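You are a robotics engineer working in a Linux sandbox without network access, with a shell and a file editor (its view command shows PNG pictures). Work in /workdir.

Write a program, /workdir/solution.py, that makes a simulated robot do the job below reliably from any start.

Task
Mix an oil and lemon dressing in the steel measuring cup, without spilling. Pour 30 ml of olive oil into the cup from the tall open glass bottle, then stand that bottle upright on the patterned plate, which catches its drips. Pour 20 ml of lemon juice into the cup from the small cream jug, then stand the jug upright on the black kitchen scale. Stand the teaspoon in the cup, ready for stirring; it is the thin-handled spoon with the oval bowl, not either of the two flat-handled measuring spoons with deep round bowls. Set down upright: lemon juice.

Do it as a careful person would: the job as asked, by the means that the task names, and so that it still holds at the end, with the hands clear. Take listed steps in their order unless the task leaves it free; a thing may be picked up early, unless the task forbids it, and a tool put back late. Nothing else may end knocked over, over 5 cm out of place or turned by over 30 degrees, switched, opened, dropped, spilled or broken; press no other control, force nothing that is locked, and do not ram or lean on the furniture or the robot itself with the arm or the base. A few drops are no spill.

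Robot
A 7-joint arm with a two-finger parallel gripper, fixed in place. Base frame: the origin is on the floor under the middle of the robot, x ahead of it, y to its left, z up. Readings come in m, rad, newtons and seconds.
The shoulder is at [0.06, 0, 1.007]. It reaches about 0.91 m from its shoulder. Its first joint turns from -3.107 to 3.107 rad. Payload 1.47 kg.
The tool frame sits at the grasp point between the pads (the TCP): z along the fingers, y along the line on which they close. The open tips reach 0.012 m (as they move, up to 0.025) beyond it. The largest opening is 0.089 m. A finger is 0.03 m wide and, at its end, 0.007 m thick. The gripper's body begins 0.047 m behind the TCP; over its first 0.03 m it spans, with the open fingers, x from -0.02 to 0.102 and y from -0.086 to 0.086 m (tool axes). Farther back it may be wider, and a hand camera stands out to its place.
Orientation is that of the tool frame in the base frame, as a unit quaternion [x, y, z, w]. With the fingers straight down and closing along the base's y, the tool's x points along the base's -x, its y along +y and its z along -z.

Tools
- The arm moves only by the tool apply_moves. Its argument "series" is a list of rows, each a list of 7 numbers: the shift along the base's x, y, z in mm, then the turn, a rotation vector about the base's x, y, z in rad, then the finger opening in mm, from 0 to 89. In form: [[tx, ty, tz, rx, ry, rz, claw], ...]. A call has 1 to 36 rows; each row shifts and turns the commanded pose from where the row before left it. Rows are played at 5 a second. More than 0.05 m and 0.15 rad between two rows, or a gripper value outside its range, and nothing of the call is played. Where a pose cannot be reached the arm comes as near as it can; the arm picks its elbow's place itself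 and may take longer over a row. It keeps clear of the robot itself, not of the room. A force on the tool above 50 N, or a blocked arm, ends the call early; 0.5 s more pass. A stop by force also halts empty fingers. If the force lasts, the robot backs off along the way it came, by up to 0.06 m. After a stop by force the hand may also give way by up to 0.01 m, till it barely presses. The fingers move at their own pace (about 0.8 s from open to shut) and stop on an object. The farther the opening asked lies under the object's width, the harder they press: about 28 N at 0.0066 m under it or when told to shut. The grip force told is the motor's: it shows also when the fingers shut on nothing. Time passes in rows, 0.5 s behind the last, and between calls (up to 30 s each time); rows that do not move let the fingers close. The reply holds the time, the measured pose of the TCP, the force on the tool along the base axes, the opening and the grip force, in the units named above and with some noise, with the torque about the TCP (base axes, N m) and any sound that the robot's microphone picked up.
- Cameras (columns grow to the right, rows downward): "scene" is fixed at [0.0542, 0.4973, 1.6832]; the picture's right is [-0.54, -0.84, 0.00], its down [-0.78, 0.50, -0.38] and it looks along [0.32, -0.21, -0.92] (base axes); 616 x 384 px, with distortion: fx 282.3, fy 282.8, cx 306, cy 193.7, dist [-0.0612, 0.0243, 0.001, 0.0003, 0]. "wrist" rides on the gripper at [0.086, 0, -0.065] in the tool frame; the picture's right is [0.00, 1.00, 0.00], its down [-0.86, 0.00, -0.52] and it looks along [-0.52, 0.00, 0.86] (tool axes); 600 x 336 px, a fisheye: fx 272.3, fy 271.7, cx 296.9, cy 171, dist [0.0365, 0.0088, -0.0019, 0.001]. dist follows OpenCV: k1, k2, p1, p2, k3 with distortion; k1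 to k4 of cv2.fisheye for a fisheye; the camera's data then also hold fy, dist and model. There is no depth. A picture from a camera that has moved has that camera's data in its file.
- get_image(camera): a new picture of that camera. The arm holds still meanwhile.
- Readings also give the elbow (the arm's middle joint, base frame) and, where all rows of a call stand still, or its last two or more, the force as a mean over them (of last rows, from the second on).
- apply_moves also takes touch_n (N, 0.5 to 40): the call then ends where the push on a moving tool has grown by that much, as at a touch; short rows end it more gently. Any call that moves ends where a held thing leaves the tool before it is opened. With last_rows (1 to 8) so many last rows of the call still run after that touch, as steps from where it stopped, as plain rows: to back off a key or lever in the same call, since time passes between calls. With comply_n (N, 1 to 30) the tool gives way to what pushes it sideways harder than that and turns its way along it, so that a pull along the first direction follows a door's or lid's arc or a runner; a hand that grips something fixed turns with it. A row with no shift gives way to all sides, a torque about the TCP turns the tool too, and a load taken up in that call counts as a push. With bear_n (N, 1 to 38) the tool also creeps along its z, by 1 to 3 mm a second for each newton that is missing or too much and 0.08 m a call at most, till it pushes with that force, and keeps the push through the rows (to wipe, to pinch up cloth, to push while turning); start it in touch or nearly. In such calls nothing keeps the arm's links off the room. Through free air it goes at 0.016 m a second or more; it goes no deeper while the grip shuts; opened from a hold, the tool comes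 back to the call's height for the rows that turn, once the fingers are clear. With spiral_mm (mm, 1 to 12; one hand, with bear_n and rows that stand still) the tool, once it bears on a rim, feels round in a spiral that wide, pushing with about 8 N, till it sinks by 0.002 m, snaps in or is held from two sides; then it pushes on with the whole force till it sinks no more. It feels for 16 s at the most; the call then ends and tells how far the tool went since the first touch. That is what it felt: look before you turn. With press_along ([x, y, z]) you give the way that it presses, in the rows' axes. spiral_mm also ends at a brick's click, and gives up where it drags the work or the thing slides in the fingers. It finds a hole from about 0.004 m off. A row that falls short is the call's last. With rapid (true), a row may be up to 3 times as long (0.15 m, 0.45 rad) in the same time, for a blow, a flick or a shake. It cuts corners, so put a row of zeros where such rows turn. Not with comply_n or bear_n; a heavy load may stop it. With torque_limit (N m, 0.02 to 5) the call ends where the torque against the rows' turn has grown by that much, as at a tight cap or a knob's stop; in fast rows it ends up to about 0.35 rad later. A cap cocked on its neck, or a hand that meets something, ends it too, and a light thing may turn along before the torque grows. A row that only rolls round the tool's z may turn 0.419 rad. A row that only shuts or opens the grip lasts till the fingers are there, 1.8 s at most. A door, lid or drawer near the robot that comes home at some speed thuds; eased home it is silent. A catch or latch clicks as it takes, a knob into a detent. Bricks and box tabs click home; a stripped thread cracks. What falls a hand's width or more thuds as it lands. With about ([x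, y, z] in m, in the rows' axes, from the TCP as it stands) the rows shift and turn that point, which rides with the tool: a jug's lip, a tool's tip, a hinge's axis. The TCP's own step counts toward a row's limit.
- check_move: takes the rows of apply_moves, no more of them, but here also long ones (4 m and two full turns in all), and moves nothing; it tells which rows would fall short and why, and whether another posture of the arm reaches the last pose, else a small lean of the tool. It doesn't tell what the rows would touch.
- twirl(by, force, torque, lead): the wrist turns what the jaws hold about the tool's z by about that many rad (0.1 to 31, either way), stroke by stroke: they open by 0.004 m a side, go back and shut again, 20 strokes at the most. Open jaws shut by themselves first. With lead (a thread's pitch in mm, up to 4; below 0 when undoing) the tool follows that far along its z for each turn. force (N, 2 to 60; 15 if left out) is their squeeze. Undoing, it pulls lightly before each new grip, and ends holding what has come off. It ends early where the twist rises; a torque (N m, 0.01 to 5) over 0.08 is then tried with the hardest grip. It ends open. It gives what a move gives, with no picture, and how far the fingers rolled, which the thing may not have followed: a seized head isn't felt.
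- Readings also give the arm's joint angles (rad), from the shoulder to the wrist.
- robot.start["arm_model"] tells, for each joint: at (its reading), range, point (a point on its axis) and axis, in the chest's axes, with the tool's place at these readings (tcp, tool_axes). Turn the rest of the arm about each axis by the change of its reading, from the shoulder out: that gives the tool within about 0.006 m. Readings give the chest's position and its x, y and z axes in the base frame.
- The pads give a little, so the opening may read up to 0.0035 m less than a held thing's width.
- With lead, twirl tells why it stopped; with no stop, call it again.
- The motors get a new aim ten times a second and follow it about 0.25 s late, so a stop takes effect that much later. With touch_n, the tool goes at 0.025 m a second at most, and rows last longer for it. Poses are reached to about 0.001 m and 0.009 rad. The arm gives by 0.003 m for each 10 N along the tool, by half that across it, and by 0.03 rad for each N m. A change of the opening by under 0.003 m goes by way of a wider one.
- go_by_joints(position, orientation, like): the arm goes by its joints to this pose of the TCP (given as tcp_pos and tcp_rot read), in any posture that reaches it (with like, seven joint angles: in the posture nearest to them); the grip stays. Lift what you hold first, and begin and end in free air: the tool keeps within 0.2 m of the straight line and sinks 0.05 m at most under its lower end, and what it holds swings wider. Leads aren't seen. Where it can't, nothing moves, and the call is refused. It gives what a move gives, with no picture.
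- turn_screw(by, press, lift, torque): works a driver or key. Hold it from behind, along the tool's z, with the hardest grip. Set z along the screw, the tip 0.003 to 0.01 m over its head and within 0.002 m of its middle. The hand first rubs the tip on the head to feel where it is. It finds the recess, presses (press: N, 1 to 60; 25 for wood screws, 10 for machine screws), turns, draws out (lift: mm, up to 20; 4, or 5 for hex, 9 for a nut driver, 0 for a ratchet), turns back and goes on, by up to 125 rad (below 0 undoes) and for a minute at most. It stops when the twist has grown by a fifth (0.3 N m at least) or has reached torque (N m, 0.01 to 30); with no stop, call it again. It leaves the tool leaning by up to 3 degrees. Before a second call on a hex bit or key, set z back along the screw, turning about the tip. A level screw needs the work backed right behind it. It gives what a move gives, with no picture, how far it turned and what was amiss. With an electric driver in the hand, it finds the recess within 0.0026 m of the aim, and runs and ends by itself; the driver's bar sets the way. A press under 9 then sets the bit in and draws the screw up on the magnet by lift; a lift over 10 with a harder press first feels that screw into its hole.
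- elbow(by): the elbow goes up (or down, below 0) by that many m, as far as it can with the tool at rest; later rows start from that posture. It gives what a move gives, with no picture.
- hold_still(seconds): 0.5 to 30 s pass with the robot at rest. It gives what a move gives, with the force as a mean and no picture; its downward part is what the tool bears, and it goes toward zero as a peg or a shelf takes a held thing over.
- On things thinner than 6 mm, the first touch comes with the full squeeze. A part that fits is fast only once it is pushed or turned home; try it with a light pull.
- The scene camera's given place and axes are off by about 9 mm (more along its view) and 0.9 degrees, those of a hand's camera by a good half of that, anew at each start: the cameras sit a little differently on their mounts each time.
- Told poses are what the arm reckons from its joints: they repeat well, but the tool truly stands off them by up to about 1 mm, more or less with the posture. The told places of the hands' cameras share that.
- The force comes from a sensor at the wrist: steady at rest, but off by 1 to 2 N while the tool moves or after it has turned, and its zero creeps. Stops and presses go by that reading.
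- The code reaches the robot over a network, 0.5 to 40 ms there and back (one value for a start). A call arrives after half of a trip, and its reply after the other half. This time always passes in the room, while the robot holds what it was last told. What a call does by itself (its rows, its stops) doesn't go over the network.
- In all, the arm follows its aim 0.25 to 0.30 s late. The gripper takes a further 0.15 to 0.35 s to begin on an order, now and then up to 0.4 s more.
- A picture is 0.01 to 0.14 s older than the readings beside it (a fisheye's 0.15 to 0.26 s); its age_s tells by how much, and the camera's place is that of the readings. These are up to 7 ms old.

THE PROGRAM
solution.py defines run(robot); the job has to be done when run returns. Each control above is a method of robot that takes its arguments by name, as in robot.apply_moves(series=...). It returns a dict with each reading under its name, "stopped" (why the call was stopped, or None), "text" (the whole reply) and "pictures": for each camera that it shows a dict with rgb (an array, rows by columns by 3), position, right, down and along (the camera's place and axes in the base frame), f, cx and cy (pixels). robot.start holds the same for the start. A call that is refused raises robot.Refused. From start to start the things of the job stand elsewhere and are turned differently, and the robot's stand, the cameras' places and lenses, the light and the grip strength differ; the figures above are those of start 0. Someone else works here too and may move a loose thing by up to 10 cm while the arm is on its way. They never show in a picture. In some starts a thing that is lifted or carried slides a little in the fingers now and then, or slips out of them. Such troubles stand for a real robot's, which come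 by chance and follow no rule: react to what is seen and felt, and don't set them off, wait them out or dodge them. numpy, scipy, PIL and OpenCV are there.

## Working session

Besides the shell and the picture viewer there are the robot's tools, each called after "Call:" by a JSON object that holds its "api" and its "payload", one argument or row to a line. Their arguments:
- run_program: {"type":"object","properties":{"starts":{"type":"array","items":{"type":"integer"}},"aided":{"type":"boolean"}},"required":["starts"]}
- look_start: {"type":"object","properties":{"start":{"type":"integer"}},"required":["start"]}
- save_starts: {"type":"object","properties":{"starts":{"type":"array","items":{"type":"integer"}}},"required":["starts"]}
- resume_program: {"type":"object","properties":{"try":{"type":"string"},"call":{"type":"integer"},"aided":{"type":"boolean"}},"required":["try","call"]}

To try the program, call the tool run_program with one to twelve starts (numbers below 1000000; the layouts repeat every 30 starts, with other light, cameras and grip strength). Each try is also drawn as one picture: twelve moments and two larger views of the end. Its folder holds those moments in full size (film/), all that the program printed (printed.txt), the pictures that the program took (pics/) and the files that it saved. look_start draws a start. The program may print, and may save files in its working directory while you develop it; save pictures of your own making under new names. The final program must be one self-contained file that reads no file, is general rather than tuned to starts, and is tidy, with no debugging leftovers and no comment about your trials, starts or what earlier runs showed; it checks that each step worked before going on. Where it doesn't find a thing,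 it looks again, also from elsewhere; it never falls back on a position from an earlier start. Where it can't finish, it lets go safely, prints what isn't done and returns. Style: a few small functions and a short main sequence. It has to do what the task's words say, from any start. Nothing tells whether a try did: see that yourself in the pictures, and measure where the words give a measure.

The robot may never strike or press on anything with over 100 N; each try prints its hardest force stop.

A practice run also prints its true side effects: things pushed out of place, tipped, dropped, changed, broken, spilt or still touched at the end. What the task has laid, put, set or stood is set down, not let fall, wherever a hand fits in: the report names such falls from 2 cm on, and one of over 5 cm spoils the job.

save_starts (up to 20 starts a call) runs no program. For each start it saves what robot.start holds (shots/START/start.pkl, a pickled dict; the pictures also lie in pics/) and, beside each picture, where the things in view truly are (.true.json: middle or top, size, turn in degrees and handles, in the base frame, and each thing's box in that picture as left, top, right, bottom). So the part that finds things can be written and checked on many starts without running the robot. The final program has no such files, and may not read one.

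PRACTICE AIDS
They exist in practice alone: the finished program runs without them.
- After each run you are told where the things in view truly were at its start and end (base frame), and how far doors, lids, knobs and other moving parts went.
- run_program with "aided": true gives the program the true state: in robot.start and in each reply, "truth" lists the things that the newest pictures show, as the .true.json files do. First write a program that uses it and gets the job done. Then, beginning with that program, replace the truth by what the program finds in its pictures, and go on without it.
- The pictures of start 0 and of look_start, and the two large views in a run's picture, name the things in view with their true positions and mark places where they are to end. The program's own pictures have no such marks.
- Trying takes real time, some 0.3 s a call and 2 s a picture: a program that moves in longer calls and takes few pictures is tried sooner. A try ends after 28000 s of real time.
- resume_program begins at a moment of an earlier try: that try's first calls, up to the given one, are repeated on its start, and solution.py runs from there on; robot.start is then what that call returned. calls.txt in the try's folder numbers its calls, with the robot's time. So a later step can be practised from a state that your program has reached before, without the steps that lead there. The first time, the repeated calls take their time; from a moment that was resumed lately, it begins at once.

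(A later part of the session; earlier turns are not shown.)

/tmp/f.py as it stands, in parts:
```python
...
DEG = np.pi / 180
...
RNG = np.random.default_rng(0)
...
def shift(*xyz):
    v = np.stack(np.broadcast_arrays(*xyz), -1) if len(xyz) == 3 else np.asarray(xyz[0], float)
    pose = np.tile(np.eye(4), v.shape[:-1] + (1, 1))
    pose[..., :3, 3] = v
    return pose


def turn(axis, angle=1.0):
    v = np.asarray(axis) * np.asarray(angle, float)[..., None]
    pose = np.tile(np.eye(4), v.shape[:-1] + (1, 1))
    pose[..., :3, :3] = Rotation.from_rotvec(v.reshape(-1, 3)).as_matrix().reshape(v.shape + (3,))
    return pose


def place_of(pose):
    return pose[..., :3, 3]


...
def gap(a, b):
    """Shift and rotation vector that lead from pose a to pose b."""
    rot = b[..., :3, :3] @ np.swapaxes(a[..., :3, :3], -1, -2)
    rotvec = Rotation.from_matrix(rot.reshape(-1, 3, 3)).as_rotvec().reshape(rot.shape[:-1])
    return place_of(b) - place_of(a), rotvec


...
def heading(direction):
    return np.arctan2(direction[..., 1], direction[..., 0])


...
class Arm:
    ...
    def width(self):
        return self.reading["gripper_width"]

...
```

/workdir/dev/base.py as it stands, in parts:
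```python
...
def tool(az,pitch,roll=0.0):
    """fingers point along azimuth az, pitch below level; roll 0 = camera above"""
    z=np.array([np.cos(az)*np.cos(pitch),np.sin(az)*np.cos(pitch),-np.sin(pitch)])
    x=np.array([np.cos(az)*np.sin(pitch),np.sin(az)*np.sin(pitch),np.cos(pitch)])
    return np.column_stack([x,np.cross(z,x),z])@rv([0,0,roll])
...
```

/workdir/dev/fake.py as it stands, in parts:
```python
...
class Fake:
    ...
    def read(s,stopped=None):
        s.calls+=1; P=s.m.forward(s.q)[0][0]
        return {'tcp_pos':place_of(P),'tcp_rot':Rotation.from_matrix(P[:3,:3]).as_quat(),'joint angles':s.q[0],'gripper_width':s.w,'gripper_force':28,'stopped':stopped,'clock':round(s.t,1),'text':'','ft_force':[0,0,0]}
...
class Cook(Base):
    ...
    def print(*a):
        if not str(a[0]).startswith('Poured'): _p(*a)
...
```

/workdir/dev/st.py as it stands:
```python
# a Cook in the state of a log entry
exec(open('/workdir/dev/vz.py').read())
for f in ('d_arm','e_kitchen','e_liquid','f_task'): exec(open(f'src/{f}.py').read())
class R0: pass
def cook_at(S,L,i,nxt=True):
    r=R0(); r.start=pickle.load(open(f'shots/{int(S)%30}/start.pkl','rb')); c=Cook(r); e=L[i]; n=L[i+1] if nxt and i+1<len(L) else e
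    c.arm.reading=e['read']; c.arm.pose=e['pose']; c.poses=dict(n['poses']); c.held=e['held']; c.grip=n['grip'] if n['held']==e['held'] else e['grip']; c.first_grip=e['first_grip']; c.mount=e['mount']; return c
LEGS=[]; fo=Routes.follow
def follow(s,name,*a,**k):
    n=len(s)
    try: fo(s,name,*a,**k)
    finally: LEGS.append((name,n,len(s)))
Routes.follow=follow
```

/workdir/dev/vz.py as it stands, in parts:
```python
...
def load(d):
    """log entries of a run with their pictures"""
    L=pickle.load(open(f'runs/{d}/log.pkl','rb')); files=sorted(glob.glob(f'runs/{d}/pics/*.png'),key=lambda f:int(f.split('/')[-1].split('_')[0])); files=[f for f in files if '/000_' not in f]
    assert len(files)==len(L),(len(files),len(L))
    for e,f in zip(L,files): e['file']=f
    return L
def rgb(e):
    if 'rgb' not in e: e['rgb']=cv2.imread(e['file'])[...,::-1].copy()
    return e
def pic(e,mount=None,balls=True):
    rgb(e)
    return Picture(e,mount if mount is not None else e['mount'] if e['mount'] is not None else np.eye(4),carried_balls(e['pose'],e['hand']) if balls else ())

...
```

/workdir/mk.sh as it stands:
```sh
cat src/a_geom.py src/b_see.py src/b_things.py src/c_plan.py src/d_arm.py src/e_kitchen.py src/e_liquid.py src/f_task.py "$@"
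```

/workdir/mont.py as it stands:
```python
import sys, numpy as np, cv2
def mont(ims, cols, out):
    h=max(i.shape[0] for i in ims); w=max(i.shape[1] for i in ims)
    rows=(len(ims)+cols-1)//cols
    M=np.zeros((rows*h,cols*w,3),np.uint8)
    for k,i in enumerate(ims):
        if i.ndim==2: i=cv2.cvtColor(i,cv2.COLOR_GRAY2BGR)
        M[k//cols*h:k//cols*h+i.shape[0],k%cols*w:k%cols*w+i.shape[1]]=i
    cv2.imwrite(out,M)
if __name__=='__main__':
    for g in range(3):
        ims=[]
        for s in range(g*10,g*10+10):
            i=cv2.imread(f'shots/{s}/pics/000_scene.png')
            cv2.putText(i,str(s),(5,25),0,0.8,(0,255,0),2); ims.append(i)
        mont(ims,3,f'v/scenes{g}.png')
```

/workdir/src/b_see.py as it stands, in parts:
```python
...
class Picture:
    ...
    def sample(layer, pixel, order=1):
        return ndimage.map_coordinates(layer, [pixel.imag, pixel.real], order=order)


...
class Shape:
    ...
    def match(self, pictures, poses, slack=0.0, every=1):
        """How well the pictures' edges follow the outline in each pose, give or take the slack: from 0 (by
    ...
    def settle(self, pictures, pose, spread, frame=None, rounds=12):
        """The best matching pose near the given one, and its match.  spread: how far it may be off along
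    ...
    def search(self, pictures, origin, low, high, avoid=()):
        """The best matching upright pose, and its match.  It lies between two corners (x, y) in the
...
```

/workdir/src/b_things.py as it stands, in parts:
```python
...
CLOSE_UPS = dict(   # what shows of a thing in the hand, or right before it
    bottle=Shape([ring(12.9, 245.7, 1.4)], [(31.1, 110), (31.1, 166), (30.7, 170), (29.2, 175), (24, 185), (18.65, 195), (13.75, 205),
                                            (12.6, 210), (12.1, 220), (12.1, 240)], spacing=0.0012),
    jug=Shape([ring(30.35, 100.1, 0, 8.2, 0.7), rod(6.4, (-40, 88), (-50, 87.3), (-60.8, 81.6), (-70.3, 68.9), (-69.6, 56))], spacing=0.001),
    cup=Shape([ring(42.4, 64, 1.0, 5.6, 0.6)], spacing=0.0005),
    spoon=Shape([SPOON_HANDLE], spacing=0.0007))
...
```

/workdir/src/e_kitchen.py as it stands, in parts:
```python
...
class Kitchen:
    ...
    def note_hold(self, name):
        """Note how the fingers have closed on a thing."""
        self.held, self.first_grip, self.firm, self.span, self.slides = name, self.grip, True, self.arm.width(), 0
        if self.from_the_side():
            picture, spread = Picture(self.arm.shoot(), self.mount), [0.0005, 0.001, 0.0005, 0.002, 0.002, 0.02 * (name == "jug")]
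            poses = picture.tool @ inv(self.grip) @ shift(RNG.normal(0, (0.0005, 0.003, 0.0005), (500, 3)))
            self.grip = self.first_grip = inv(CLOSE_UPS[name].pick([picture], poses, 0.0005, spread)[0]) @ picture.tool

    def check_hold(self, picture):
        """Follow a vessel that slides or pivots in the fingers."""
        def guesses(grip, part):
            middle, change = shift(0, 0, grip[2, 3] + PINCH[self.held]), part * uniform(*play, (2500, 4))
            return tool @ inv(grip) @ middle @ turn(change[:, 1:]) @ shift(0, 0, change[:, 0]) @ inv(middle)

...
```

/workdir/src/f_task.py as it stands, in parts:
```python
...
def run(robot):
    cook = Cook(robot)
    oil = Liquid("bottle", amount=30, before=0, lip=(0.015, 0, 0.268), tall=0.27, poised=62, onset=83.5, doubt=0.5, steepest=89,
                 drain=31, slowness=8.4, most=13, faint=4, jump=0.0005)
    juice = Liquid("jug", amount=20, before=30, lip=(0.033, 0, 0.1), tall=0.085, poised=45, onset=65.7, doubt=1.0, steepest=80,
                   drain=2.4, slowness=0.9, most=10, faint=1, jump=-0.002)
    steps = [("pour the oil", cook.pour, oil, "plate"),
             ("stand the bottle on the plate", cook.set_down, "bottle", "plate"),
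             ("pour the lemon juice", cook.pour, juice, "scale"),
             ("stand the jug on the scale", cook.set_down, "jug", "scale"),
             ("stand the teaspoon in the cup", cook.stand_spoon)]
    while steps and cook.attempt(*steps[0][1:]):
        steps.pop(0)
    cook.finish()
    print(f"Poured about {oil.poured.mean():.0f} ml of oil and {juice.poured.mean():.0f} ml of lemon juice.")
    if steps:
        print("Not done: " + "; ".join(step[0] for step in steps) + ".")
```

```bash
cd /workdir; time python3 dev/lv6.py; cat dev/vz.py
```

```text
 1 bottle 3.4/17.9(0.05) 3.2/12.3(0.06) 10.7/12.0(0.08) 15.5/15.0(0.08) 15.5/15.8(0.09) 
 1 jug 15.9/15.9(0.11) 15.9/15.8(0.11) 18.1/18.0(0.20) 22.5/23.1(0.19) 
 2 bottle 3.3/21.7(0.03) 4.3/5.6(0.05) 11.0/10.9(0.10) 16.2/16.6(0.11) 
 2 jug 15.5/15.6(0.11) 15.5/15.5(0.20) 20.5/20.5(0.17) 21.9/21.9(0.18) 
 3 bottle 5.4/20.9(0.03) 3.2/11.8(0.04) 9.1/9.8(0.06) 12.0/13.0(0.05) 15.2/16.0(0.05) 15.2/16.4(0.05) 16.0/16.1(0.06) 17.4/18.0(0.05) 
 3 jug 18.0/17.8(0.13) 17.3/18.3(0.22) 21.9/22.8(0.20) 22.4/22.9(0.23) 
 4 bottle 3.4/22.8(0.05) 5.6/6.1(0.06) 11.2/11.6(0.08) 13.3/13.8(0.09) 15.6/15.8(0.09) 
 4 jug 15.5/15.7(0.09) 15.7/15.9(0.17) 20.2/20.2(0.15) 21.7/22.3(0.15) 
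 5 bottle 3.8/12.7(0.01) 5.3/6.0(0.06) 12.2/12.6(0.08) 16.6/16.8(0.08) 
 5 jug 15.9/16.3(0.07) 15.3/17.0(0.15) 20.6/21.6(0.16) 21.7/22.1(0.15) 
 7 bottle 3.0/7.2(0.05) 2.7/12.2(0.03) 9.0/8.4(0.10) 12.4/13.0(0.10) 15.3/15.9(0.09) 
 9 bottle 4.8/11.0(0.02) 4.1/-8.0(0.03) 9.9/10.4(0.08) 13.5/13.8(0.09) 18.6/19.0(0.09) 
 9 jug 18.5/19.6(0.09) 18.9/19.5(0.10) 21.4/20.5(0.17) 24.6/25.4(0.20) 
 10 bottle 2.9/12.9(0.03) 2.7/12.5(0.04) 10.8/11.1(0.05) 15.8/16.0(0.06) 15.9/16.4(0.06) 
 10 jug 16.1/16.6(0.07) 16.1/16.8(0.14) 21.0/21.5(0.13) 22.1/22.8(0.12) 
 13 bottle 2.8/12.8(0.06) 2.8/19.1(0.05) 10.1/11.7(0.09) 13.4/14.3(0.10) 14.3/15.0(0.09) 14.7/15.8(0.09) 
 13 jug 14.1/14.8(0.10) 14.4/13.4(0.19) 19.0/21.0(0.20) 18.6/17.8(0.19) 21.7/23.7(0.20) 
 15 bottle 3.1/10.3(0.01) 2.7/15.7(0.02) 11.3/11.8(0.11) 15.9/16.0(0.10) 
 15 jug 16.5/16.6(0.11) 15.6/14.9(0.17) 19.5/20.4(0.20) 23.4/24.3(0.21) 
 22 bottle 2.2/19.1(0.04) 2.3/33.1(0.04) 12.3/12.3(0.09) 15.5/15.1(0.09) 15.5/15.1(0.10) 
 22 jug 15.0/15.5(0.08) 15.0/15.3(0.08) 14.9/15.6(0.17) 19.9/20.2(0.15) 21.8/21.7(0.16) 
 27 bottle 3.2/12.5(0.04) 5.9/6.6(0.08) 10.3/11.9(0.08) 14.8/14.3(0.09) 14.8/14.5(0.08) 15.6/16.3(0.09) 
 27 jug 15.3/15.6(0.09) 14.9/14.2(0.18) 19.5/19.8(0.18) 22.1/22.4(0.17) 
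oil 2.77 0.45 [2.9 2.9 3.1 2.5 2.7 3.  2.5 2.7 3.7 2.7 1.8 3. ]
oil 2.38 0.17 [2.6 2.5 2.5 2.3 2.5 2.4 2.1 2.2 2.6 2.6 2.2 2.3]
tare 2.61 0.46 [3.  1.9 2.9 2.4 2.2 3.1 2.9 2.7 3.3 2.2 2.3]
tare 2.27 0.55 [3.  1.8 3.1 2.2 1.8 2.  2.4 2.  3.2 1.7 2. ]
mix 2.15 0.59 [2.4 1.1 2.2 1.6 2.3 2.7 2.9 2. ]
mix 1.47 0.41 [1.8 1.1 1.6 1.2 1.6 0.7 2.  1.7]
1 -0.044 -0.050 0.044 0.050 0.051 | 2 -0.051 0.023 0.060 0.061 | 3 -0.001 -0.011 0.060 0.076 0.066 0.072 0.060 0.068 | 4 -0.020 0.044 0.064 0.060 0.068 | 5 -0.008 0.058 0.068 0.064 | 7 -0.050 -0.038 0.066 0.055 0.060 | 9 -0.028 -0.031 0.062 0.067 0.062 | 10 -0.029 -0.026 0.057 0.051 0.066 | 13 -0.038 -0.047 0.054 0.063 0.053 0.055 | 15 -0.047 -0.051 0.055 0.054 | 22 -0.058 -0.053 0.055 0.054 0.052 | 27 -0.022 0.055 0.055 0.067 0.061 0.062 | 
1 0.065 0.063 0.184 0.179 | 2 0.061 0.203 0.166 0.190 | 3 0.075 0.222 0.193 0.226 | 4 0.047 0.174 0.134 0.134 | 5 0.030 0.161 0.181 0.151 | 9 0.049 0.033 0.143 0.200 | 10 0.032 0.134 0.115 0.112 | 13 0.064 0.200 0.185 0.213 0.195 | 15 0.070 0.166 0.229 0.213 | 22 0.035 0.035 0.184 0.138 0.153 | 27 0.059 0.168 0.174 0.170 | 
bottle [84.1136 28.5069  4.5749  1.1886] 1.8034580362550223 0.5690551171126106 3.136425629271373
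1 84.4/1.7s:0.0(-3.9) 85.6/1.7s:19.7(-0.6) 85.6/1.9s:32.2(+1.1) 85.2/0.8s:32.2(-0.0)
2 84.4/1.8s:4.3(+1.0) 85.5/1.5s:20.4(+0.2) 86.0/1.4s:34.1(-0.9)
3 84.2/1.8s:0.0(-0.8) 85.1/2.1s:15.7(+1.3) 85.3/1.8s:23.0(-0.8) 85.7/1.6s:31.4(-1.1) 84.9/0.5s:31.4(-0.0) 85.1/0.6s:33.6(+2.2) 85.6/2.5s:37.5(-0.4)
4 84.4/1.7s:7.3(+3.1) 85.3/1.8s:20.9(+0.4) 85.1/1.8s:26.3(+2.2) 85.6/0.8s:32.5(+0.2)
5 84.4/1.7s:6.6(+2.6) 85.4/1.9s:23.5(+1.6) 85.7/1.7s:35.2(+1.9)
7 84.1/2.1s:0.0(-0.0) 84.9/2.5s:15.4(+2.6) 85.6/1.9s:24.0(-4.3) 85.6/1.8s:31.7(-0.5)
9 84.1/2.2s:0.0(-0.0) 85.6/1.4s:17.7(-0.9) 85.6/1.6s:26.9(-1.5) 86.2/1.5s:40.8(-0.7)
10 84.4/1.6s:0.0(-4.1) 85.8/1.5s:19.9(-0.9) 85.8/2.2s:33.0(-1.1) 85.3/0.1s:33.3(-0.1)
13 84.5/1.6s:0.0(-4.5) 85.6/1.4s:18.1(+0.2) 85.5/1.3s:26.6(-0.7) 85.2/0.7s:29.0(+1.3) 85.1/0.3s:30.1(+0.9)
15 84.4/1.4s:0.0(-3.0) 85.6/1.8s:21.2(+1.4) 85.7/1.6s:33.3(+0.8)
22 84.3/1.3s:0.0(-2.5) 86.0/1.2s:23.7(+1.8) 85.7/1.1s:32.2(+0.3) 84.9/0.0s:32.2(-0.0)
27 84.5/1.6s:8.0(+3.2) 85.3/1.9s:18.7(-1.3) 85.7/1.3s:30.3(+1.0) 84.7/2.5s:30.3(-0.0) 85.3/0.9s:32.5(+0.8)
jug [67.8733  3.8359  5.3425  3.0557] 2.531177371099818 2.9670005210813812 3.1314629016109037
1 68.5/1.2s:0.0(-1.3) 73.0/1.2s:8.5(-2.4) 76.8/1.6s:21.3(-1.9)
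2 68.9/1.4s:2.3(+0.1) 72.9/1.4s:16.6(+4.6) 73.5/2.5s:20.7(+1.0)
3 68.9/1.4s:0.5(-1.7) 73.1/1.0s:13.3(+2.4) 73.5/0.4s:14.8(-2.5)
4 69.1/1.2s:2.9(+0.3) 73.0/1.5s:15.7(+3.3) 74.0/0.2s:20.1(+0.8)
5 69.0/1.2s:0.7(-1.8) 72.9/1.7s:15.7(+4.2) 73.4/0.8s:18.9(+0.4)
9 68.3/1.6s:0.0(-1.0) 73.0/1.0s:10.5(-0.0) 76.6/1.5s:19.8(-3.8)
10 68.8/1.7s:2.3(+0.3) 72.9/1.2s:16.3(+4.5) 73.9/0.5s:19.5(+0.0)
13 69.1/1.1s:3.1(+0.6) 73.7/0.8s:16.3(+3.3) 74.2/0.2s:15.1(-4.9) 76.1/1.2s:24.4(+0.4)
15 68.2/1.8s:0.5(-0.3) 72.4/2.3s:10.7(-0.4) 75.9/1.5s:22.3(+0.0)
22 67.9/1.2s:0.0(-0.1) 71.7/1.4s:2.0(-6.2) 75.8/1.3s:16.3(-1.6) 76.5/0.8s:22.0(-3.0)
27 68.2/1.8s:1.2(+0.4) 72.5/1.5s:14.2(+3.6) 73.9/1.0s:22.0(+3.0)
import sys,pickle,json,glob,time; sys.path[:0]=['.','dev']
for f in ('a_geom','b_see','b_things','c_plan'):
    try: exec(open(f'src/{f}.py').read())
    except FileNotFoundError: pass
from mont import mont
np.set_printoptions(precision=4,suppress=True,linewidth=170)
def tool_of(r): return shift(r['tcp_pos'])@turn(Rotation.from_quat(r['tcp_rot']).as_rotvec())
def overlay(p,items,k=1,gain=1.0,centre=None,half=70):
    im=np.clip(p.data['rgb'][...,::-1]*gain,0,255).astype('u1'); o=0
    if centre is not None:
        c=p.pixel(np.array(centre)); u,v=int(np.clip(c.real,-100,700)),int(np.clip(c.imag,-100,480)); im=cv2.copyMakeBorder(im,300,300,300,300,0)[v-half+300:v+half+300,u-half+300:u+half+300]; o=(u-half)+1j*(v-half)
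    im=cv2.resize(im,None,fx=k,fy=k,interpolation=cv2.INTER_CUBIC)
    for sh,pose,col in items:
        P,D,ok=sh.edges(pose[None],p.position,1)
        for z in (p.pixel(P[ok>0])-o+0.5+0.5j)*k-0.5-0.5j:
            if abs(z)<1e4: cv2.circle(im,(int(round(z.real)),int(round(z.imag))),1 if k>1.5 else 0,col,-1)
    return im
def truth_poses(truth):
    T={x['name']:x for x in truth}; out={}
    for key,n,off,add in (('bottle','olive oil bottle',0,0),('cup','steel measuring cup',0.015,0),('jug','lemon juice jug',-0.019,np.pi),('plate','salad plate',0,0),('scale','kitchen scale pan',0,np.pi/2),('spoon','teaspoon',0.0477,0),('salt','salt dish',0,0),('big','big measuring spoon',0,0),('small','small measuring spoon',0,0)):
        if n in T:
            t=T[n]; c=t.get('centre',t.get('top')); z=t['foot_top_z'][0] if 'foot_top_z' in t and key!='scale' else COUNTER
            out[key]=shift(c[0],c[1],z)@turn(Z,t['yaw']*DEG)@shift(off,0,0)@turn(Z,add)@shift(-0.0177*(key=='scale'),0,0)
    if 'kitchen scale' in T and 'scale' not in out:
        t=T['kitchen scale']; out['scale']=shift(*t['centre'][:2],COUNTER)@turn(Z,t['yaw']*DEG+np.pi/2)
    return out
def layout(S):
    W={}
    for c in ('scene','wrist'):
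        t=json.load(open(f'shots/{S}/pics/000_{c}.true.json')); W.update(truth_poses(t if isinstance(t,list) else t['things']))
    return W
def load(d):
    """log entries of a run with their pictures"""
    L=pickle.load(open(f'runs/{d}/log.pkl','rb')); files=sorted(glob.glob(f'runs/{d}/pics/*.png'),key=lambda f:int(f.split('/')[-1].split('_')[0])); files=[f for f in files if '/000_' not in f]
    assert len(files)==len(L),(len(files),len(L))
    for e,f in zip(L,files): e['file']=f
    return L
def rgb(e):
    if 'rgb' not in e: e['rgb']=cv2.imread(e['file'])[...,::-1].copy()
    return e
def pic(e,mount=None,balls=True):
    rgb(e)
    return Picture(e,mount if mount is not None else e['mount'] if e['mount'] is not None else np.eye(4),carried_balls(e['pose'],e['hand']) if balls else ())

CAMERA = shift(0.0864, 0, -0.0642) @ turn(Y, -31.1 * DEG) @ turn(Z, np.pi / 2)
def remount(L):
    """redo the finger calibration of a log"""
    V=[rgb(e) for e in L[:9] if e['tag']=='survey' and e['cam']=='wrist']
    return mounting([Picture(e) for e in V])
def vec(P): return np.r_[place_of(P)*1000,Rotation.from_matrix(P[:3,:3]).as_rotvec()/DEG]
real	0m1.206s
user	0m1.265s
sys	0m0.107s
```

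```bash
cd /workdir; cat > dev/t_roll.py <<'E'
# free fits of the held jug in every picture: python3 dev/t_roll.py RUN START...
exec(open('/workdir/dev/st.py').read())
for S in sys.argv[2:]:
    L=load(f'{sys.argv[1]}_start{S}'); c=None
    for i,e in enumerate(L):
        if e['held']!='jug' or 'turn' in e['tag']: continue
        if e['tag'].endswith('note_hold'):
            c=cook_at(S,L,i,False); c.arm.shoot=lambda:rgb(e); g=c.grip; c.note_hold('jug'); print('\n',S,(place_of(g)*1000).round(1),(place_of(c.grip)*1000).round(1),(gap(g,c.grip)[1]/DEG).round(1),'pitch %.0f'%(np.arcsin(-g[2,2])/DEG),'side %.0f'%(heading(g[:3,2])/DEG),'w%.2f'%(1000*c.arm.width())); continue
        c.arm.reading=e['read']; p=pic(e,balls=False); g=c.grip; sh=CLOSE_UPS['jug']
        still=sh.settle([p],p.tool@inv(g),[.0003]*3+[0]*3,rounds=4)[1]
        c.span=0; c.check_hold(p); m=sh.match([p],(p.tool@inv(c.grip))[None])[0]
        tilt=np.arccos((p.tool@inv(e['grip']))[2,2])/DEG
        print('   %d %-8s tilt %2.0f still %.2f free %.2f'%(i,e['tag'].split('/')[-1],tilt,still,m),(1000*gap(c.first_grip,c.grip)[0]).round(1),(gap(c.first_grip,c.grip)[1]/DEG).round(1),'w%.2f'%(1000*c.arm.width()),'old',(gap(e['first_grip'],e['grip'])[1]/DEG).round(1)); c.grip=g if m<still+.15 else c.grip
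E
OMP_NUM_THREADS=1 python3 dev/t_roll.py 015 1 2 3 13 > /tmp/a.txt & OMP_NUM_THREADS=1 python3 dev/t_roll.py 015 15 22 27 > /tmp/b.txt; wait; cat /tmp/a.txt /tmp/b.txt
```

```text
 1 [ 0.  0. 59.] [ 0.5 -1.2 59.3] [-0.  -0.  -0.8] pitch 23 side -85 w72.40
   55 take     tilt  0 still 0.63 free 0.64 [ 0.2  0.1 -0.6] [0.2 0.1 0.3] w72.40 old [0. 0. 0.]
   56 find_again tilt 18 still 0.57 free 0.57 [ 0.1 -0.2 -0.2] [-0.4 -0.1  0.1] w72.40 old [-0.2 -1.9  2.5]
   57 dose     tilt 43 still 0.66 free 0.71 [-0.1  0.3  2.4] [-1.  -3.2  0.9] w72.40 old [-0.2 -1.9  2.5]
   58 tip      tilt 61 still 0.65 free 0.73 [-0.3  0.1  2.2] [-1.2 -3.   0.8] w72.40 old [-0.2 -1.9  2.5]
   59 dose     tilt 43 still 0.65 free 0.71 [-0.   0.3  2.6] [-1.1 -3.1  0.9] w72.40 old [-0.2 -1.9  2.5]
   60 tip      tilt 64 still 0.64 free 0.73 [0.1 0.1 2.6] [-1.2 -3.2  0.8] w72.40 old [-0.2 -1.9  2.5]
   61 dose     tilt 43 still 0.65 free 0.70 [-0.1  0.4  2.5] [-0.7 -3.2  0.8] w72.40 old [-0.2 -1.9  2.5]
   62 tip      tilt 68 still 0.63 free 0.71 [-0.2  0.1  2.2] [-0.8 -3.2  0.7] w72.40 old [-0.2 -1.9  2.5]
   63 dose     tilt 43 still 0.65 free 0.71 [-0.   0.2  2.5] [-0.9 -3.3  0.8] w72.40 old [-0.2 -1.9  2.5]
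   64 find_again tilt  3 still 0.60 free 0.63 [ 0.2 -0.  -0.1] [-0.2  0.   0.6] w72.40 old [-0.2 -1.9  2.5]
   65 put      tilt  1 still 0.63 free 0.71 [-0.5  0.5  1. ] [-1.3 -2.1  1.6] w72.40 old [-0.2 -1.9  2.5]
   66 let_down tilt nan still 0.65 free 0.71 [-0.6  0.7  1. ] [-1.3 -2.   1.8] w72.40 old [-0.2 -1.9  2.5]

 2 [ 0.  0. 59.] [-0.2  0.2 58.8] [ 0.1  0.  -0.1] pitch 19 side -86 w72.40
   53 take     tilt nan still 0.83 free 0.83 [ 0.1  0.1 -0. ] [ 0.5  0.2 -0.1] w72.40 old [0. 0. 0.]
   54 find_again tilt 20 still 0.61 free 0.62 [-0.1  0.4  0.7] [ 0.2 -0.5  0.4] w72.40 old [0. 0. 0.]
   55 dose     tilt 49 still 0.61 free 0.63 [-0.1  0.4  0.3] [ 0.6 -0.   0.2] w72.40 old [0. 0. 0.]
   56 tip      tilt 61 still 0.67 free 0.69 [0.1 0.3 0.3] [ 0.2 -0.8  0.6] w72.40 old [0. 0. 0.]
   57 dose     tilt 49 still 0.60 free 0.62 [0.  0.5 0.4] [ 0.6 -0.4  0.6] w72.40 old [0. 0. 0.]
   58 tip      tilt 64 still 0.66 free 0.68 [-0.   0.4  0.3] [ 0.3 -0.4  0.3] w72.40 old [0. 0. 0.]
   59 dose     tilt 49 still 0.61 free 0.63 [0.  0.3 0.3] [ 0.3 -0.4  0.5] w72.40 old [0. 0. 0.]
   60 tip      tilt 65 still 0.66 free 0.68 [0.  0.5 0.4] [ 0.5 -0.5  0.4] w72.40 old [0. 0. 0.]
   61 dose     tilt 49 still 0.61 free 0.63 [0.1 0.5 0.4] [ 0.4 -0.8  0.7] w72.40 old [0. 0. 0.]
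   62 find_again tilt 12 still 0.76 free 0.74 [-0.2  0.8  1. ] [ 0.1 -1.5  0.7] w72.40 old [0. 0. 0.]
   63 put      tilt  0 still 0.73 free 0.69 [-0.   0.5  0.7] [-0.2 -1.5  0.6] w72.40 old [0. 0. 0.]
   64 let_down tilt  0 still 0.72 free 0.74 [0.4 0.  0.1] [ 0.9  0.4 -0.1] w72.40 old [0. 0. 0.]

 3 [ 0.  0. 59.] [ 0.5 -0.9 58.9] [ 0.1 -0.  -1.7] pitch 24 side -78 w72.70
   50 take     tilt  1 still 0.54 free 0.61 [-0.7  0.6  0.8] [-1.1 -1.3  1.2] w72.70 old [0. 0. 0.]
   51 find_again tilt 15 still 0.66 free 0.67 [ 0.  -0.1 -0.1] [-0.  -0.   0.1] w72.70 old [0. 0. 0.]
   52 dose     tilt 46 still 0.65 free 0.67 [ 0.4 -0.4  0.1] [-0.4 -0.9  0.3] w72.70 old [0. 0. 0.]
   53 tip      tilt 61 still 0.64 free 0.72 [-0.3  0.1  2.8] [-0.1 -3.6  0.2] w72.70 old [0. 0. 0.]
   54 dose     tilt 46 still 0.66 free 0.66 [-0.  -0.2  0.2] [-0.1  0.   0. ] w72.70 old [0. 0. 0.]
   55 tip      tilt 64 still 0.63 free 0.69 [-0.3 -0.1  2.8] [-0.4 -3.5  0.3] w72.70 old [0. 0. 0.]
   56 dose     tilt 46 still 0.64 free 0.65 [ 0.  -0.6  0.3] [-0.7 -0.   0.1] w72.70 old [0. 0. 0.]
   57 tip      tilt 64 still 0.64 free 0.71 [-0.2  0.1  3. ] [ 0.  -3.4  0.2] w72.70 old [0. 0. 0.]
   58 dose     tilt 46 still 0.65 free 0.65 [ 0.2 -0.2  0.3] [ 0.  -0.3  0.1] w72.70 old [0. 0. 0.]
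   59 find_again tilt 10 still 0.68 free 0.68 [-0.2 -0.1  1.6] [-0.9 -2.   0.7] w72.70 old [0. 0. 0.]
   60 put      tilt nan still 0.40 free 0.70 [-1.8  1.1  4.7] [-2.8 -4.8  2. ] w71.60 old [0. 0. 0.]
   61 let_down tilt  0 still 0.73 free 0.73 [-1.9  1.3  4.7] [-2.6 -5.1  2.2] w71.60 old [-1.8 -4.3  1. ]

 13 [ 0.  0. 59.] [ 0.5 -0.4 58.7] [-0.1 -0.1  0.9] pitch 23 side 83 w72.80
   57 take     tilt  1 still 0.60 free 0.61 [ 0.2  0.1 -0. ] [-0.1 -0.2  0.1] w72.80 old [0. 0. 0.]
   58 find_again tilt 17 still 0.57 free 0.62 [-0.2 -0.2  2.3] [ 0.8 -2.6 -0.4] w72.80 old [0. 0. 0.]
   59 dose     tilt 46 still 0.55 free 0.58 [0.2 0.  2.9] [ 0.3 -2.3  0.3] w72.80 old [0. 0. 0.]
   60 tip      tilt 61 still 0.65 free 0.66 [ 0.1 -0.1 -1. ] [-0.1  0.4 -0.4] w72.80 old [0. 0. 0.]
   61 dose     tilt 45 still 0.52 free 0.60 [0.9 0.4 1. ] [-0.7 -0.   0.9] w72.80 old [0. 0. 0.]
   62 tip      tilt 64 still 0.57 free 0.69 [ 0.2 -0.3 -1. ] [-0.3  0.1 -0.4] w72.80 old [0. 0. 0.]
   63 dose     tilt 46 still 0.52 free 0.58 [0.9 0.2 1. ] [-0.7  0.3  0.9] w72.80 old [0. 0. 0.]
   64 tip      tilt 65 still 0.58 free 0.68 [-0.1 -0.3 -1.1] [-0.1  0.8 -0.3] w72.80 old [0. 0. 0.]
   65 dose     tilt 45 still 0.53 free 0.59 [0.8 0.4 0.7] [-0.6  0.4  0.9] w73.10 old [0. 0. 0.]
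   66 tip      tilt 68 still 0.56 free 0.67 [ 0.1 -0.5 -1.1] [-0.5  0.5 -0.2] w73.10 old [0. 0. 0.]
   67 dose     tilt 45 still 0.53 free 0.59 [0.9 0.4 0.7] [-0.4  0.2  0.8] w73.10 old [0. 0. 0.]
   68 find_again tilt 14 still 0.60 free 0.61 [0.5 0.3 0.2] [-0.4  0.1  0.4] w73.10 old [0. 0. 0.]
   69 put      tilt  0 still 0.61 free 0.68 [ 0.9 -0.4  1.8] [ 1.5  1.6 -0.3] w73.10 old [0. 0. 0.]
   70 let_down tilt  1 still 0.65 free 0.70 [ 1.3 -0.7  2.1] [ 0.9  1.4 -0.3] w73.10 old [0. 0. 0.]

 15 [ 0.  0. 59.] [-0.3  0.4 59. ] [ 0.   0.1 -0.3] pitch 22 side -84 w72.40
   53 take     tilt nan still 0.67 free 0.68 [-0.4  0.2  0.1] [ 0.7  1.  -0.7] w72.40 old [0. 0. 0.]
   54 find_again tilt 17 still 0.75 free 0.76 [ 0.2 -0.1 -0.3] [ 0.2  0.4 -0.5] w72.40 old [0. 0. 0.]
   55 dose     tilt 43 still 0.25 free 0.50 [-0.6 -0.5  4.2] [ 0.5 -2.4 -1.6] w71.30 old [0. 0. 0.]
   56 tip      tilt 61 still 0.59 free 0.60 [-0.6 -0.3  3.7] [ 0.3 -2.7 -1. ] w71.30 old [ 3.4 -2.5 -1.3]
   57 dose     tilt 45 still 0.49 free 0.50 [-0.5 -0.5  4.2] [ 0.6 -2.5 -1.5] w71.30 old [ 3.4 -2.5 -1.3]
   58 tip      tilt 63 still 0.58 free 0.59 [-0.6 -0.2  3.7] [ 1.  -1.9 -1.2] w71.30 old [ 3.4 -2.5 -1.3]
   59 dose     tilt 45 still 0.49 free 0.51 [-0.   0.3  3.7] [ 1.5 -0.5 -1.6] w71.30 old [ 3.4 -2.5 -1.3]
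   60 tip      tilt 67 still 0.57 free 0.59 [-0.7 -0.5  3.6] [ 0.3 -1.8 -1.5] w71.30 old [ 3.4 -2.5 -1.3]
   61 dose     tilt 45 still 0.46 free 0.50 [-0.5  0.   5.2] [-0.7 -3.7 -1.8] w70.40 old [ 3.4 -2.5 -1.3]
   62 find_again tilt 20 still 0.54 free 0.61 [-1.7  0.6  6.8] [-2.6 -5.3 -1.1] w70.40 old [-2.7 -3.8 -0.8]
   63 put      tilt  1 still 0.30 free 0.71 [-0.8  0.9  7.2] [-5.6 -4.3 -1.6] w69.50 old [-2.7 -3.8 -0.8]
   64 let_down tilt  0 still 0.72 free 0.72 [-0.9  1.1  7.3] [-5.2 -4.3 -1.5] w69.50 old [-6.8 -5.1 -0.8]

 22 [ 0.  0. 59.] [ 0.9 -2.2 59.7] [ 0.   0.1 -0.8] pitch 20 side 85 w72.80
   77 take     tilt  1 still 0.75 free 0.80 [-0.1  0.5 -0.5] [-1.1 -0.6  0.4] w72.80 old [0. 0. 0.]
   78 find_again tilt 18 still 0.21 free 0.72 [-1.5  0.4  6. ] [-1.6 -5.4  0.2] w70.00 old [0. 0. 0.]
   79 dose     tilt 47 still 0.39 free 0.69 [-2.7 -2.5  9.8] [ 9.6 -5.9 -4. ] w69.50 old [ 0.3 -6.  -0.8]
   80 tip      tilt 61 still 0.70 free 0.71 [-3.  -2.3  9.3] [ 9.2 -6.2 -3.8] w69.50 old [ 9.6 -6.4 -1.3]
   81 dose     tilt 47 still 0.70 free 0.70 [-2.9 -2.4  9.4] [ 9.5 -5.4 -3.7] w69.50 old [ 9.6 -6.4 -1.3]
   82 tip      tilt 64 still 0.70 free 0.71 [-3.1 -2.3  9.2] [ 9.1 -6.3 -4.3] w69.20 old [ 9.6 -6.4 -1.3]
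   83 dose     tilt 48 still 0.70 free 0.70 [-2.9 -2.4  9.5] [ 9.3 -5.6 -3.8] w69.20 old [ 9.4 -7.5 -3.1]
   84 tip      tilt 67 still 0.70 free 0.71 [-3.  -2.3  9.2] [ 9.3 -5.9 -3.3] w69.20 old [ 9.4 -7.5 -3.1]
   85 dose     tilt 48 still 0.69 free 0.70 [-2.9 -2.4  9.5] [ 9.6 -5.5 -3.8] w69.20 old [ 9.4 -7.5 -3.1]
   86 tip      tilt 67 still 0.69 free 0.70 [-3.1 -2.4  9.3] [ 9.1 -6.  -3.5] w69.20 old [ 9.4 -7.5 -3.1]
   87 dose     tilt 48 still 0.58 free 0.70 [-2.8 -3.1  9.2] [12.4 -6.  -3.3] w69.20 old [ 9.4 -7.5 -3.1]
   88 find_again tilt 17 still 0.52 free 0.71 [-3.  -4.1  8.6] [17.2 -6.8 -4.3] w68.90 old [13.2 -7.  -1.9]

 27 [ 0.  0. 59.] [ 0.2  0.9 58.3] [-0.1 -0.  -0.1] pitch 23 side 88 w72.80
   93 take     tilt nan still 0.77 free 0.79 [ 0.4 -0.   0.3] [-0.6 -0.4  0.4] w72.80 old [0. 0. 0.]
   94 find_again tilt 20 still 0.66 free 0.74 [ 0.3 -0.4  1.5] [ 0.2  0.6 -0.1] w72.80 old [0. 0. 0.]
   95 dose     tilt 44 still 0.61 free 0.79 [-0.3 -0.1  3.4] [-0.1 -1.8 -0.5] w71.50 old [0. 0. 0.]
   96 tip      tilt 61 still 0.76 free 0.76 [-0.4 -0.1  3.2] [ 0.2 -1.4 -0.3] w71.50 old [ 0.9 -1.3 -0.5]
   97 dose     tilt 45 still 0.78 free 0.79 [-0.3 -0.1  3.4] [ 0.3 -1.7 -0.4] w71.50 old [ 0.9 -1.3 -0.5]
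   98 tip      tilt 63 still 0.73 free 0.75 [-0.3 -0.8  4.2] [ 0.9 -0.6 -1.1] w71.50 old [ 0.9 -1.3 -0.5]
   99 dose     tilt 45 still 0.79 free 0.79 [-0.3 -0.1  3.4] [ 0.  -1.7 -0.5] w71.50 old [ 0.9 -1.3 -0.5]
   100 tip      tilt 65 still 0.74 free 0.72 [-0.1 -0.9  4.8] [ 1.9 -0.2 -1.3] w71.50 old [ 0.9 -1.3 -0.5]
   101 dose     tilt 45 still 0.43 free 0.76 [-1.  -1.4  8. ] [ 4.  -3.8 -2.3] w70.40 old [ 0.9 -1.3 -0.5]
   102 find_again tilt 16 still 0.69 free 0.71 [-1.6 -1.3  8.5] [ 3.7 -3.3 -1.3] w70.40 old [ 4.7 -6.  -2.2]
   103 put      tilt  0 still 0.73 free 0.75 [-1.  -1.6  9.2] [ 4.4 -4.8 -2. ] w70.40 old [ 4.7 -6.  -2.2]
   104 let_down tilt  0 still 0.74 free 0.77 [-1.  -2.   9.3] [ 4.  -4.1 -1.8] w70.40 old [ 4.7 -6.  -2.2]/workdir/dev/t_roll.py:12: RuntimeWarning: invalid value encountered in arccos
  tilt=np.arccos((p.tool@inv(e['grip']))[2,2])/DEG
/workdir/dev/t_roll.py:12: RuntimeWarning: invalid value encountered in arccos
  tilt=np.arccos((p.tool@inv(e['grip']))[2,2])/DEG
```

```bash
cd /workdir
cat > src/e_liquid.py <<'E'


# ---------------------------------------------------------------- the level in the cup, and how much has been poured

FLOOR, TAPER = 0.0265, 0.2206       # the cup's inner radius at its floor, and how that grows with the height
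MENISCUS = 0.00235                  # how far above its depth the oil is seen to end on the wall
HEIGHTS = np.arange(-0.008, 0.034, 0.0001)


def depth(ml):
    return (np.cbrt(FLOOR ** 3 + 3e-6 * TAPER * ml / np.pi) - FLOOR) / TAPER


def read_level(picture, cup):
    """The height on the cup's far wall at which a dark green tint gives way to bright steel, and how much more
    red, green and blue are missing below that line than green is."""
    angle, height = np.meshgrid(heading(cup - picture.position) + np.linspace(-0.9, 0.9, 60), HEIGHTS)
    radius = FLOOR + TAPER * (height - 0.0015)
    pixel = picture.pixel(cup + np.dstack([radius * np.cos(angle), radius * np.sin(angle), height]))
    wall = np.dstack([picture.sample(picture.colour[..., k], pixel) for k in range(3)])
    green = ndimage.gaussian_filter1d(wall @ (-1, 2, -1), 10, axis=0)
    fading = np.pad(np.median(green[:-40] - green[40:], 1), 20)
    brightening = np.median(ndimage.gaussian_filter1d(wall.mean(2), 4, axis=0, order=1), 1)
    line = max(30, (np.maximum(brightening, 0) * np.maximum(fading, 0) ** 2).argmax()) - 10
    line += brightening[line:line + 21].argmax()
    loss = np.median(wall[line + 5:line + 45][-25:].mean(0) - wall[:line - 10][-25:].mean(0), 0)
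    return HEIGHTS[line], loss - loss[1]


@dataclass
class Liquid:
    """A liquid, its vessel, and a cloud of guesses at what has been poured.  Tilts are in degrees."""
    vessel: str
    amount: float       # ml to pour
    before: float       # ml that are in the cup by then
    lip: tuple          # in the vessel's frame
    tall: float         # how far the vessel hangs below its lip
    poised: float       # a tilt at which nothing runs
    onset: float        # about where it begins to run, give or take the doubt
    doubt: float
    steepest: float
    drain: float        # ml that are free to run for each degree beyond the onset
    slowness: float     # seconds in which most of them do
    most: float         # ml in one pour
    absorbs: int        # the colour that it takes away in the cup: 0 for red, 2 for blue
    faint: float        # ml that may not show yet
    jump: float         # how the line on the wall moves as soon as they do

    def __post_init__(self, count=8000):
        self.poured, self.zero, self.onsets = np.zeros(count), np.full(count, MENISCUS), np.full(count, self.onset)
        self.times, self.jumps = self.slowness * RNG.lognormal(0, 0.2, count), self.jump * RNG.normal(1, 0.35, count)
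        self.pours, self.plain = 0, 0
        self.unsettle(1)

    def tipped(self, spot, degrees):
        """The vessel's pose with its lip over the spot, as low as its body allows."""
        height = max(0.02, self.tall * np.cos(degrees * DEG))
        return spot @ shift(0, 0, height) @ turn(Y, degrees * DEG) @ shift(-np.array(self.lip))

    def missing(self):
        return self.amount - self.poured.mean()

    def unsettle(self, part):
        self.onsets = self.onsets + part * self.doubt * RNG.standard_t(4, len(self.onsets))

    def new_view(self):
        """From another place the same level reads a little differently."""
        self.zero = self.zero + RNG.normal(0, 0.0005 if self.before else 0.00025, len(self.zero))

    def gain(self, degrees, seconds):
        """What runs out while the vessel goes to a tilt, stays there so long and comes back."""
        return np.maximum(0, (degrees - self.onsets) * self.drain - self.poured) * (1 - np.exp(-(seconds + 1.1) / self.times))

    def choose(self, options, gains):
        """The first option that gives enough: likely under what is missing, but a good part of it."""
        want, (likely, high) = min(self.missing() + 0.3, self.most), np.percentile(gains, [50, 88], axis=1)
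        return options[np.argmax(np.r_[((high > want) & (likely > 0.4 * want))[:-1], True])]

    def next_tilt(self):
        degrees = np.arange(self.poised, self.steepest, 0.05)
        return self.choose(degrees, self.gain(degrees[:, None], 0.3 + min(self.missing(), self.most) / 12))

    def next_stay(self, degrees):
        seconds = np.arange(0, 2.5, 0.05)
        return self.choose(seconds, self.gain(degrees, seconds[:, None]))

    def add(self, degrees, seconds):
        """Add a pour to the guesses."""
        self.unsettle(0.3)
        self.poured = self.poured + self.gain(degrees, seconds) * RNG.lognormal(0, 0.12, len(self.poured))
        self.pours += 1

    def compare(self, height, loss):
        """Keep the guesses that agree with a reading of the cup.  An empty cup shows no sharp line."""
        if not self.pours:
            self.plain = loss[self.absorbs]
        shows = loss[self.absorbs] > self.plain + 0.035
        line = self.zero + depth(self.before + self.poured) + self.jumps * (self.poured > 0)
        weight = (1 + ((line - height) / (0.00055 if shows or self.before else 0.004)) ** 2) ** -2.5
        weight *= 0.01 + (self.poured > 0 if shows else np.exp(-self.poured / self.faint))
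        kept = RNG.choice(len(weight), len(weight), p=weight / weight.sum())
        vars(self).update({name: rows[kept] for name, rows in vars(self).items() if isinstance(rows, np.ndarray)})
E
cat > dev/t_lev.py <<'E'
# replay of the level filter on run 015
exec(open('/workdir/dev/vz.py').read()); exec(open('src/e_liquid.py').read())
import re
src=open('src/f_task.py').read(); mk=re.search(r'    oil = Liquid.*?(?=    steps)',src,re.S)[0]
G={1:(29,23),2:(31,21),3:(34,None),4:(30,20),5:(32,19),7:(29,None),9:(38,None),10:(31,20),13:(27,26),15:(30,24),22:(30,None),27:(30,21)}
D=pickle.load(open('dev/lev015.pkl','rb')); SER={}; E={'bottle':[],'jug':[]}
for d in D: SER.setdefault((d['S'],d['n']),[]).append(d)
for (S,n),ds in SER.items():
    if n=='bottle': exec('if 1:\n'+mk)
    l=oil if n=='bottle' else juice; juice.before=oil.poured.mean(); l.new_view(); print(S,n,end=' ')
    for d in ds:
        if d['pour']: print('[%.1f]'%l.next_tilt(),end=''); l.add(*d['pour'])
        h,loss=read_level(pic(d['e']),place_of(d['seen'])); l.compare(h,loss); print(' %.1f/%.2f->%.1f+-%.1f'%(h*1000,loss[l.absorbs],l.poured.mean(),l.poured.std()),end=' ')
    g=G[S][n=='jug']; t=g and g/(1.03 if n=='jug' else .915); print(' TRUE',t and round(t,1))
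    if t: E[n].append(l.poured.mean()-t)
for n in E: print(n,np.round(E[n],1),np.mean(E[n]),np.std(E[n]))
E
python3 - <<'E'
import re
s=open('src/f_task.py').read()
a=s.index('    oil = Liquid('); b=s.index('    steps = [(')
s=s[:a]+'''    oil = Liquid("bottle", amount=30, before=0, lip=(0.015, 0, 0.268), tall=0.27, poised=62, onset=84.1, doubt=0.3, steepest=89,
                 drain=29, slowness=4.5, most=18, absorbs=0, faint=2, jump=0)
    juice = Liquid("jug", amount=20, before=30, lip=(0.033, 0, 0.1), tall=0.085, poised=45, onset=68, doubt=1.0, steepest=82,
                   drain=3.4, slowness=1.2, most=12, absorbs=2, faint=0.7, jump=-0.00085)
'''+s[b:]
open('src/f_task.py','w').write(s)
E
python3 dev/t_lev.py
```

```text
1 bottle  3.4/-0.04->0.0+-0.0 [85.0] 3.2/-0.05->0.8+-1.5 [85.5] 10.7/0.04->19.4+-1.1 [85.8] 15.5/0.05->31.8+-1.2 [62.0] 15.5/0.05->32.2+-0.9  TRUE 31.7
1 jug  15.9/0.07->0.0+-0.0 [70.7] 15.9/0.06->0.1+-0.4 [72.6] 18.1/0.18->9.1+-1.3 [75.8] 22.5/0.18->21.9+-1.4  TRUE 22.3
2 bottle  3.3/-0.05->0.0+-0.0 [84.9] 4.3/0.02->4.3+-1.0 [85.3] 11.0/0.06->20.5+-1.1 [85.5] 16.2/0.06->34.3+-1.1  TRUE 33.9
2 jug  15.5/0.06->0.0+-0.0 [70.8] 15.5/0.20->2.1+-1.2 [72.6] 20.5/0.17->16.0+-1.4 [73.9] 21.9/0.19->20.0+-1.4  TRUE 20.4
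3 bottle  5.4/-0.00->0.0+-0.0 [85.0] 3.2/-0.01->0.4+-1.0 [85.3] 9.1/0.06->15.4+-1.1 [85.7] 12.0/0.08->23.0+-1.1 [85.6] 15.2/0.07->31.4+-1.1 [62.0] 15.2/0.07->31.4+-0.8 [62.0] 16.0/0.06->32.3+-1.1 [62.0] 17.4/0.07->37.3+-1.2  TRUE 37.2
3 jug  18.0/0.08->0.0+-0.0 [70.7] 17.3/0.22->1.7+-1.1 [72.7] 21.9/0.19->14.5+-1.4 [74.2] 22.4/0.23->16.5+-1.3  TRUE None
4 bottle  3.4/-0.02->0.0+-0.0 [85.0] 5.6/0.04->7.2+-1.0 [85.3] 11.2/0.06->21.1+-1.1 [85.4] 13.3/0.06->26.3+-1.1 [85.2] 15.6/0.07->32.7+-1.0  TRUE 32.8
4 jug  15.5/0.05->0.0+-0.0 [70.7] 15.7/0.17->2.8+-1.2 [72.8] 20.2/0.13->15.5+-1.4 [74.0] 21.7/0.13->19.6+-1.4  TRUE 19.4
5 bottle  3.8/-0.01->0.0+-0.0 [84.9] 5.3/0.06->6.4+-1.0 [85.3] 12.2/0.07->23.5+-1.1 [85.3] 16.6/0.06->35.2+-1.1  TRUE 35.0
5 jug  15.9/0.03->0.0+-0.0 [70.7] 15.3/0.16->1.4+-1.0 [72.8] 20.6/0.18->15.5+-1.4 [74.1] 21.7/0.15->18.6+-1.4  TRUE 18.4
7 bottle  3.0/-0.05->0.0+-0.0 [85.0] 2.7/-0.04->0.3+-0.8 [85.3] 9.0/0.07->15.2+-1.1 [85.6] 12.4/0.05->24.7+-1.3 [85.6] 15.3/0.06->31.5+-1.1  TRUE 31.7
9 bottle  4.8/-0.03->0.0+-0.0 [85.0] 4.1/-0.03->0.4+-1.0 [85.3] 9.9/0.06->17.5+-1.1 [85.7] 13.5/0.07->26.8+-1.1 [85.4] 18.6/0.06->40.6+-1.2  TRUE 41.5
9 jug  18.5/0.05->0.0+-0.0 [70.7] 18.9/0.03->0.1+-0.5 [72.5] 21.4/0.14->10.6+-1.3 [75.2] 24.6/0.20->21.0+-1.5  TRUE None
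10 bottle  2.9/-0.03->0.0+-0.0 [84.9] 2.7/-0.03->0.8+-1.5 [85.6] 10.8/0.06->19.7+-1.1 [85.8] 15.8/0.05->32.8+-1.1 [62.0] 15.9/0.07->33.2+-0.9  TRUE 33.9
10 jug  16.1/0.03->0.0+-0.0 [70.7] 16.1/0.13->2.6+-1.3 [72.5] 21.0/0.11->16.3+-1.5 [73.6] 22.1/0.11->19.8+-1.4  TRUE 19.4
13 bottle  2.8/-0.04->0.0+-0.0 [85.0] 2.8/-0.05->0.9+-1.5 [85.6] 10.1/0.05->18.0+-1.1 [85.8] 13.4/0.06->26.5+-1.1 [85.4] 14.3/0.05->28.5+-1.1 [85.2] 14.7/0.06->29.9+-1.0  TRUE 29.5
13 jug  14.1/0.06->0.0+-0.0 [70.7] 14.4/0.20->2.8+-1.3 [72.8] 19.0/0.18->15.6+-1.4 [74.0] 18.6/0.21->16.6+-1.7 [75.1] 21.7/0.20->23.6+-1.5  TRUE 25.2
15 bottle  3.1/-0.05->0.0+-0.0 [85.0] 2.7/-0.05->0.7+-1.3 [85.5] 11.3/0.05->20.9+-1.1 [85.6] 15.9/0.05->33.1+-1.2  TRUE 32.8
15 jug  16.5/0.07->0.0+-0.0 [70.7] 15.6/0.17->1.2+-0.9 [72.0] 19.5/0.23->12.6+-1.3 [74.2] 23.4/0.21->24.0+-1.3  TRUE 23.3
22 bottle  2.2/-0.06->0.0+-0.0 [85.0] 2.3/-0.05->0.6+-1.1 [85.5] 12.3/0.05->23.6+-1.2 [85.5] 15.5/0.05->32.1+-1.1 [62.0] 15.5/0.05->32.2+-0.8  TRUE 32.8
22 jug  15.0/0.03->0.0+-0.0 [70.7] 15.0/0.04->0.1+-0.3 [72.1] 14.9/0.18->3.0+-1.5 [75.3] 19.9/0.14->16.5+-1.5 [76.4] 21.8/0.15->21.7+-1.5  TRUE None
27 bottle  3.2/-0.02->0.0+-0.0 [84.9] 5.9/0.06->7.8+-1.0 [85.3] 10.3/0.06->19.0+-1.2 [85.6] 14.8/0.07->30.2+-1.1 [85.1] 14.8/0.06->30.2+-0.9 [85.0] 15.6/0.06->32.5+-1.1  TRUE 32.8
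27 jug  15.3/0.06->0.0+-0.0 [70.7] 14.9/0.17->1.4+-1.0 [72.0] 19.5/0.17->14.2+-1.2 [73.8] 22.1/0.17->21.2+-1.3  TRUE 20.4
bottle [ 0.5  0.4  0.2 -0.1  0.2 -0.2 -0.9 -0.7  0.4  0.3 -0.6 -0.3] -0.07637507137392448 0.45395435480241964
jug [-0.5 -0.4  0.2  0.1  0.4 -1.7  0.6  0.9] -0.039446909514069706 0.7516769280744378
```

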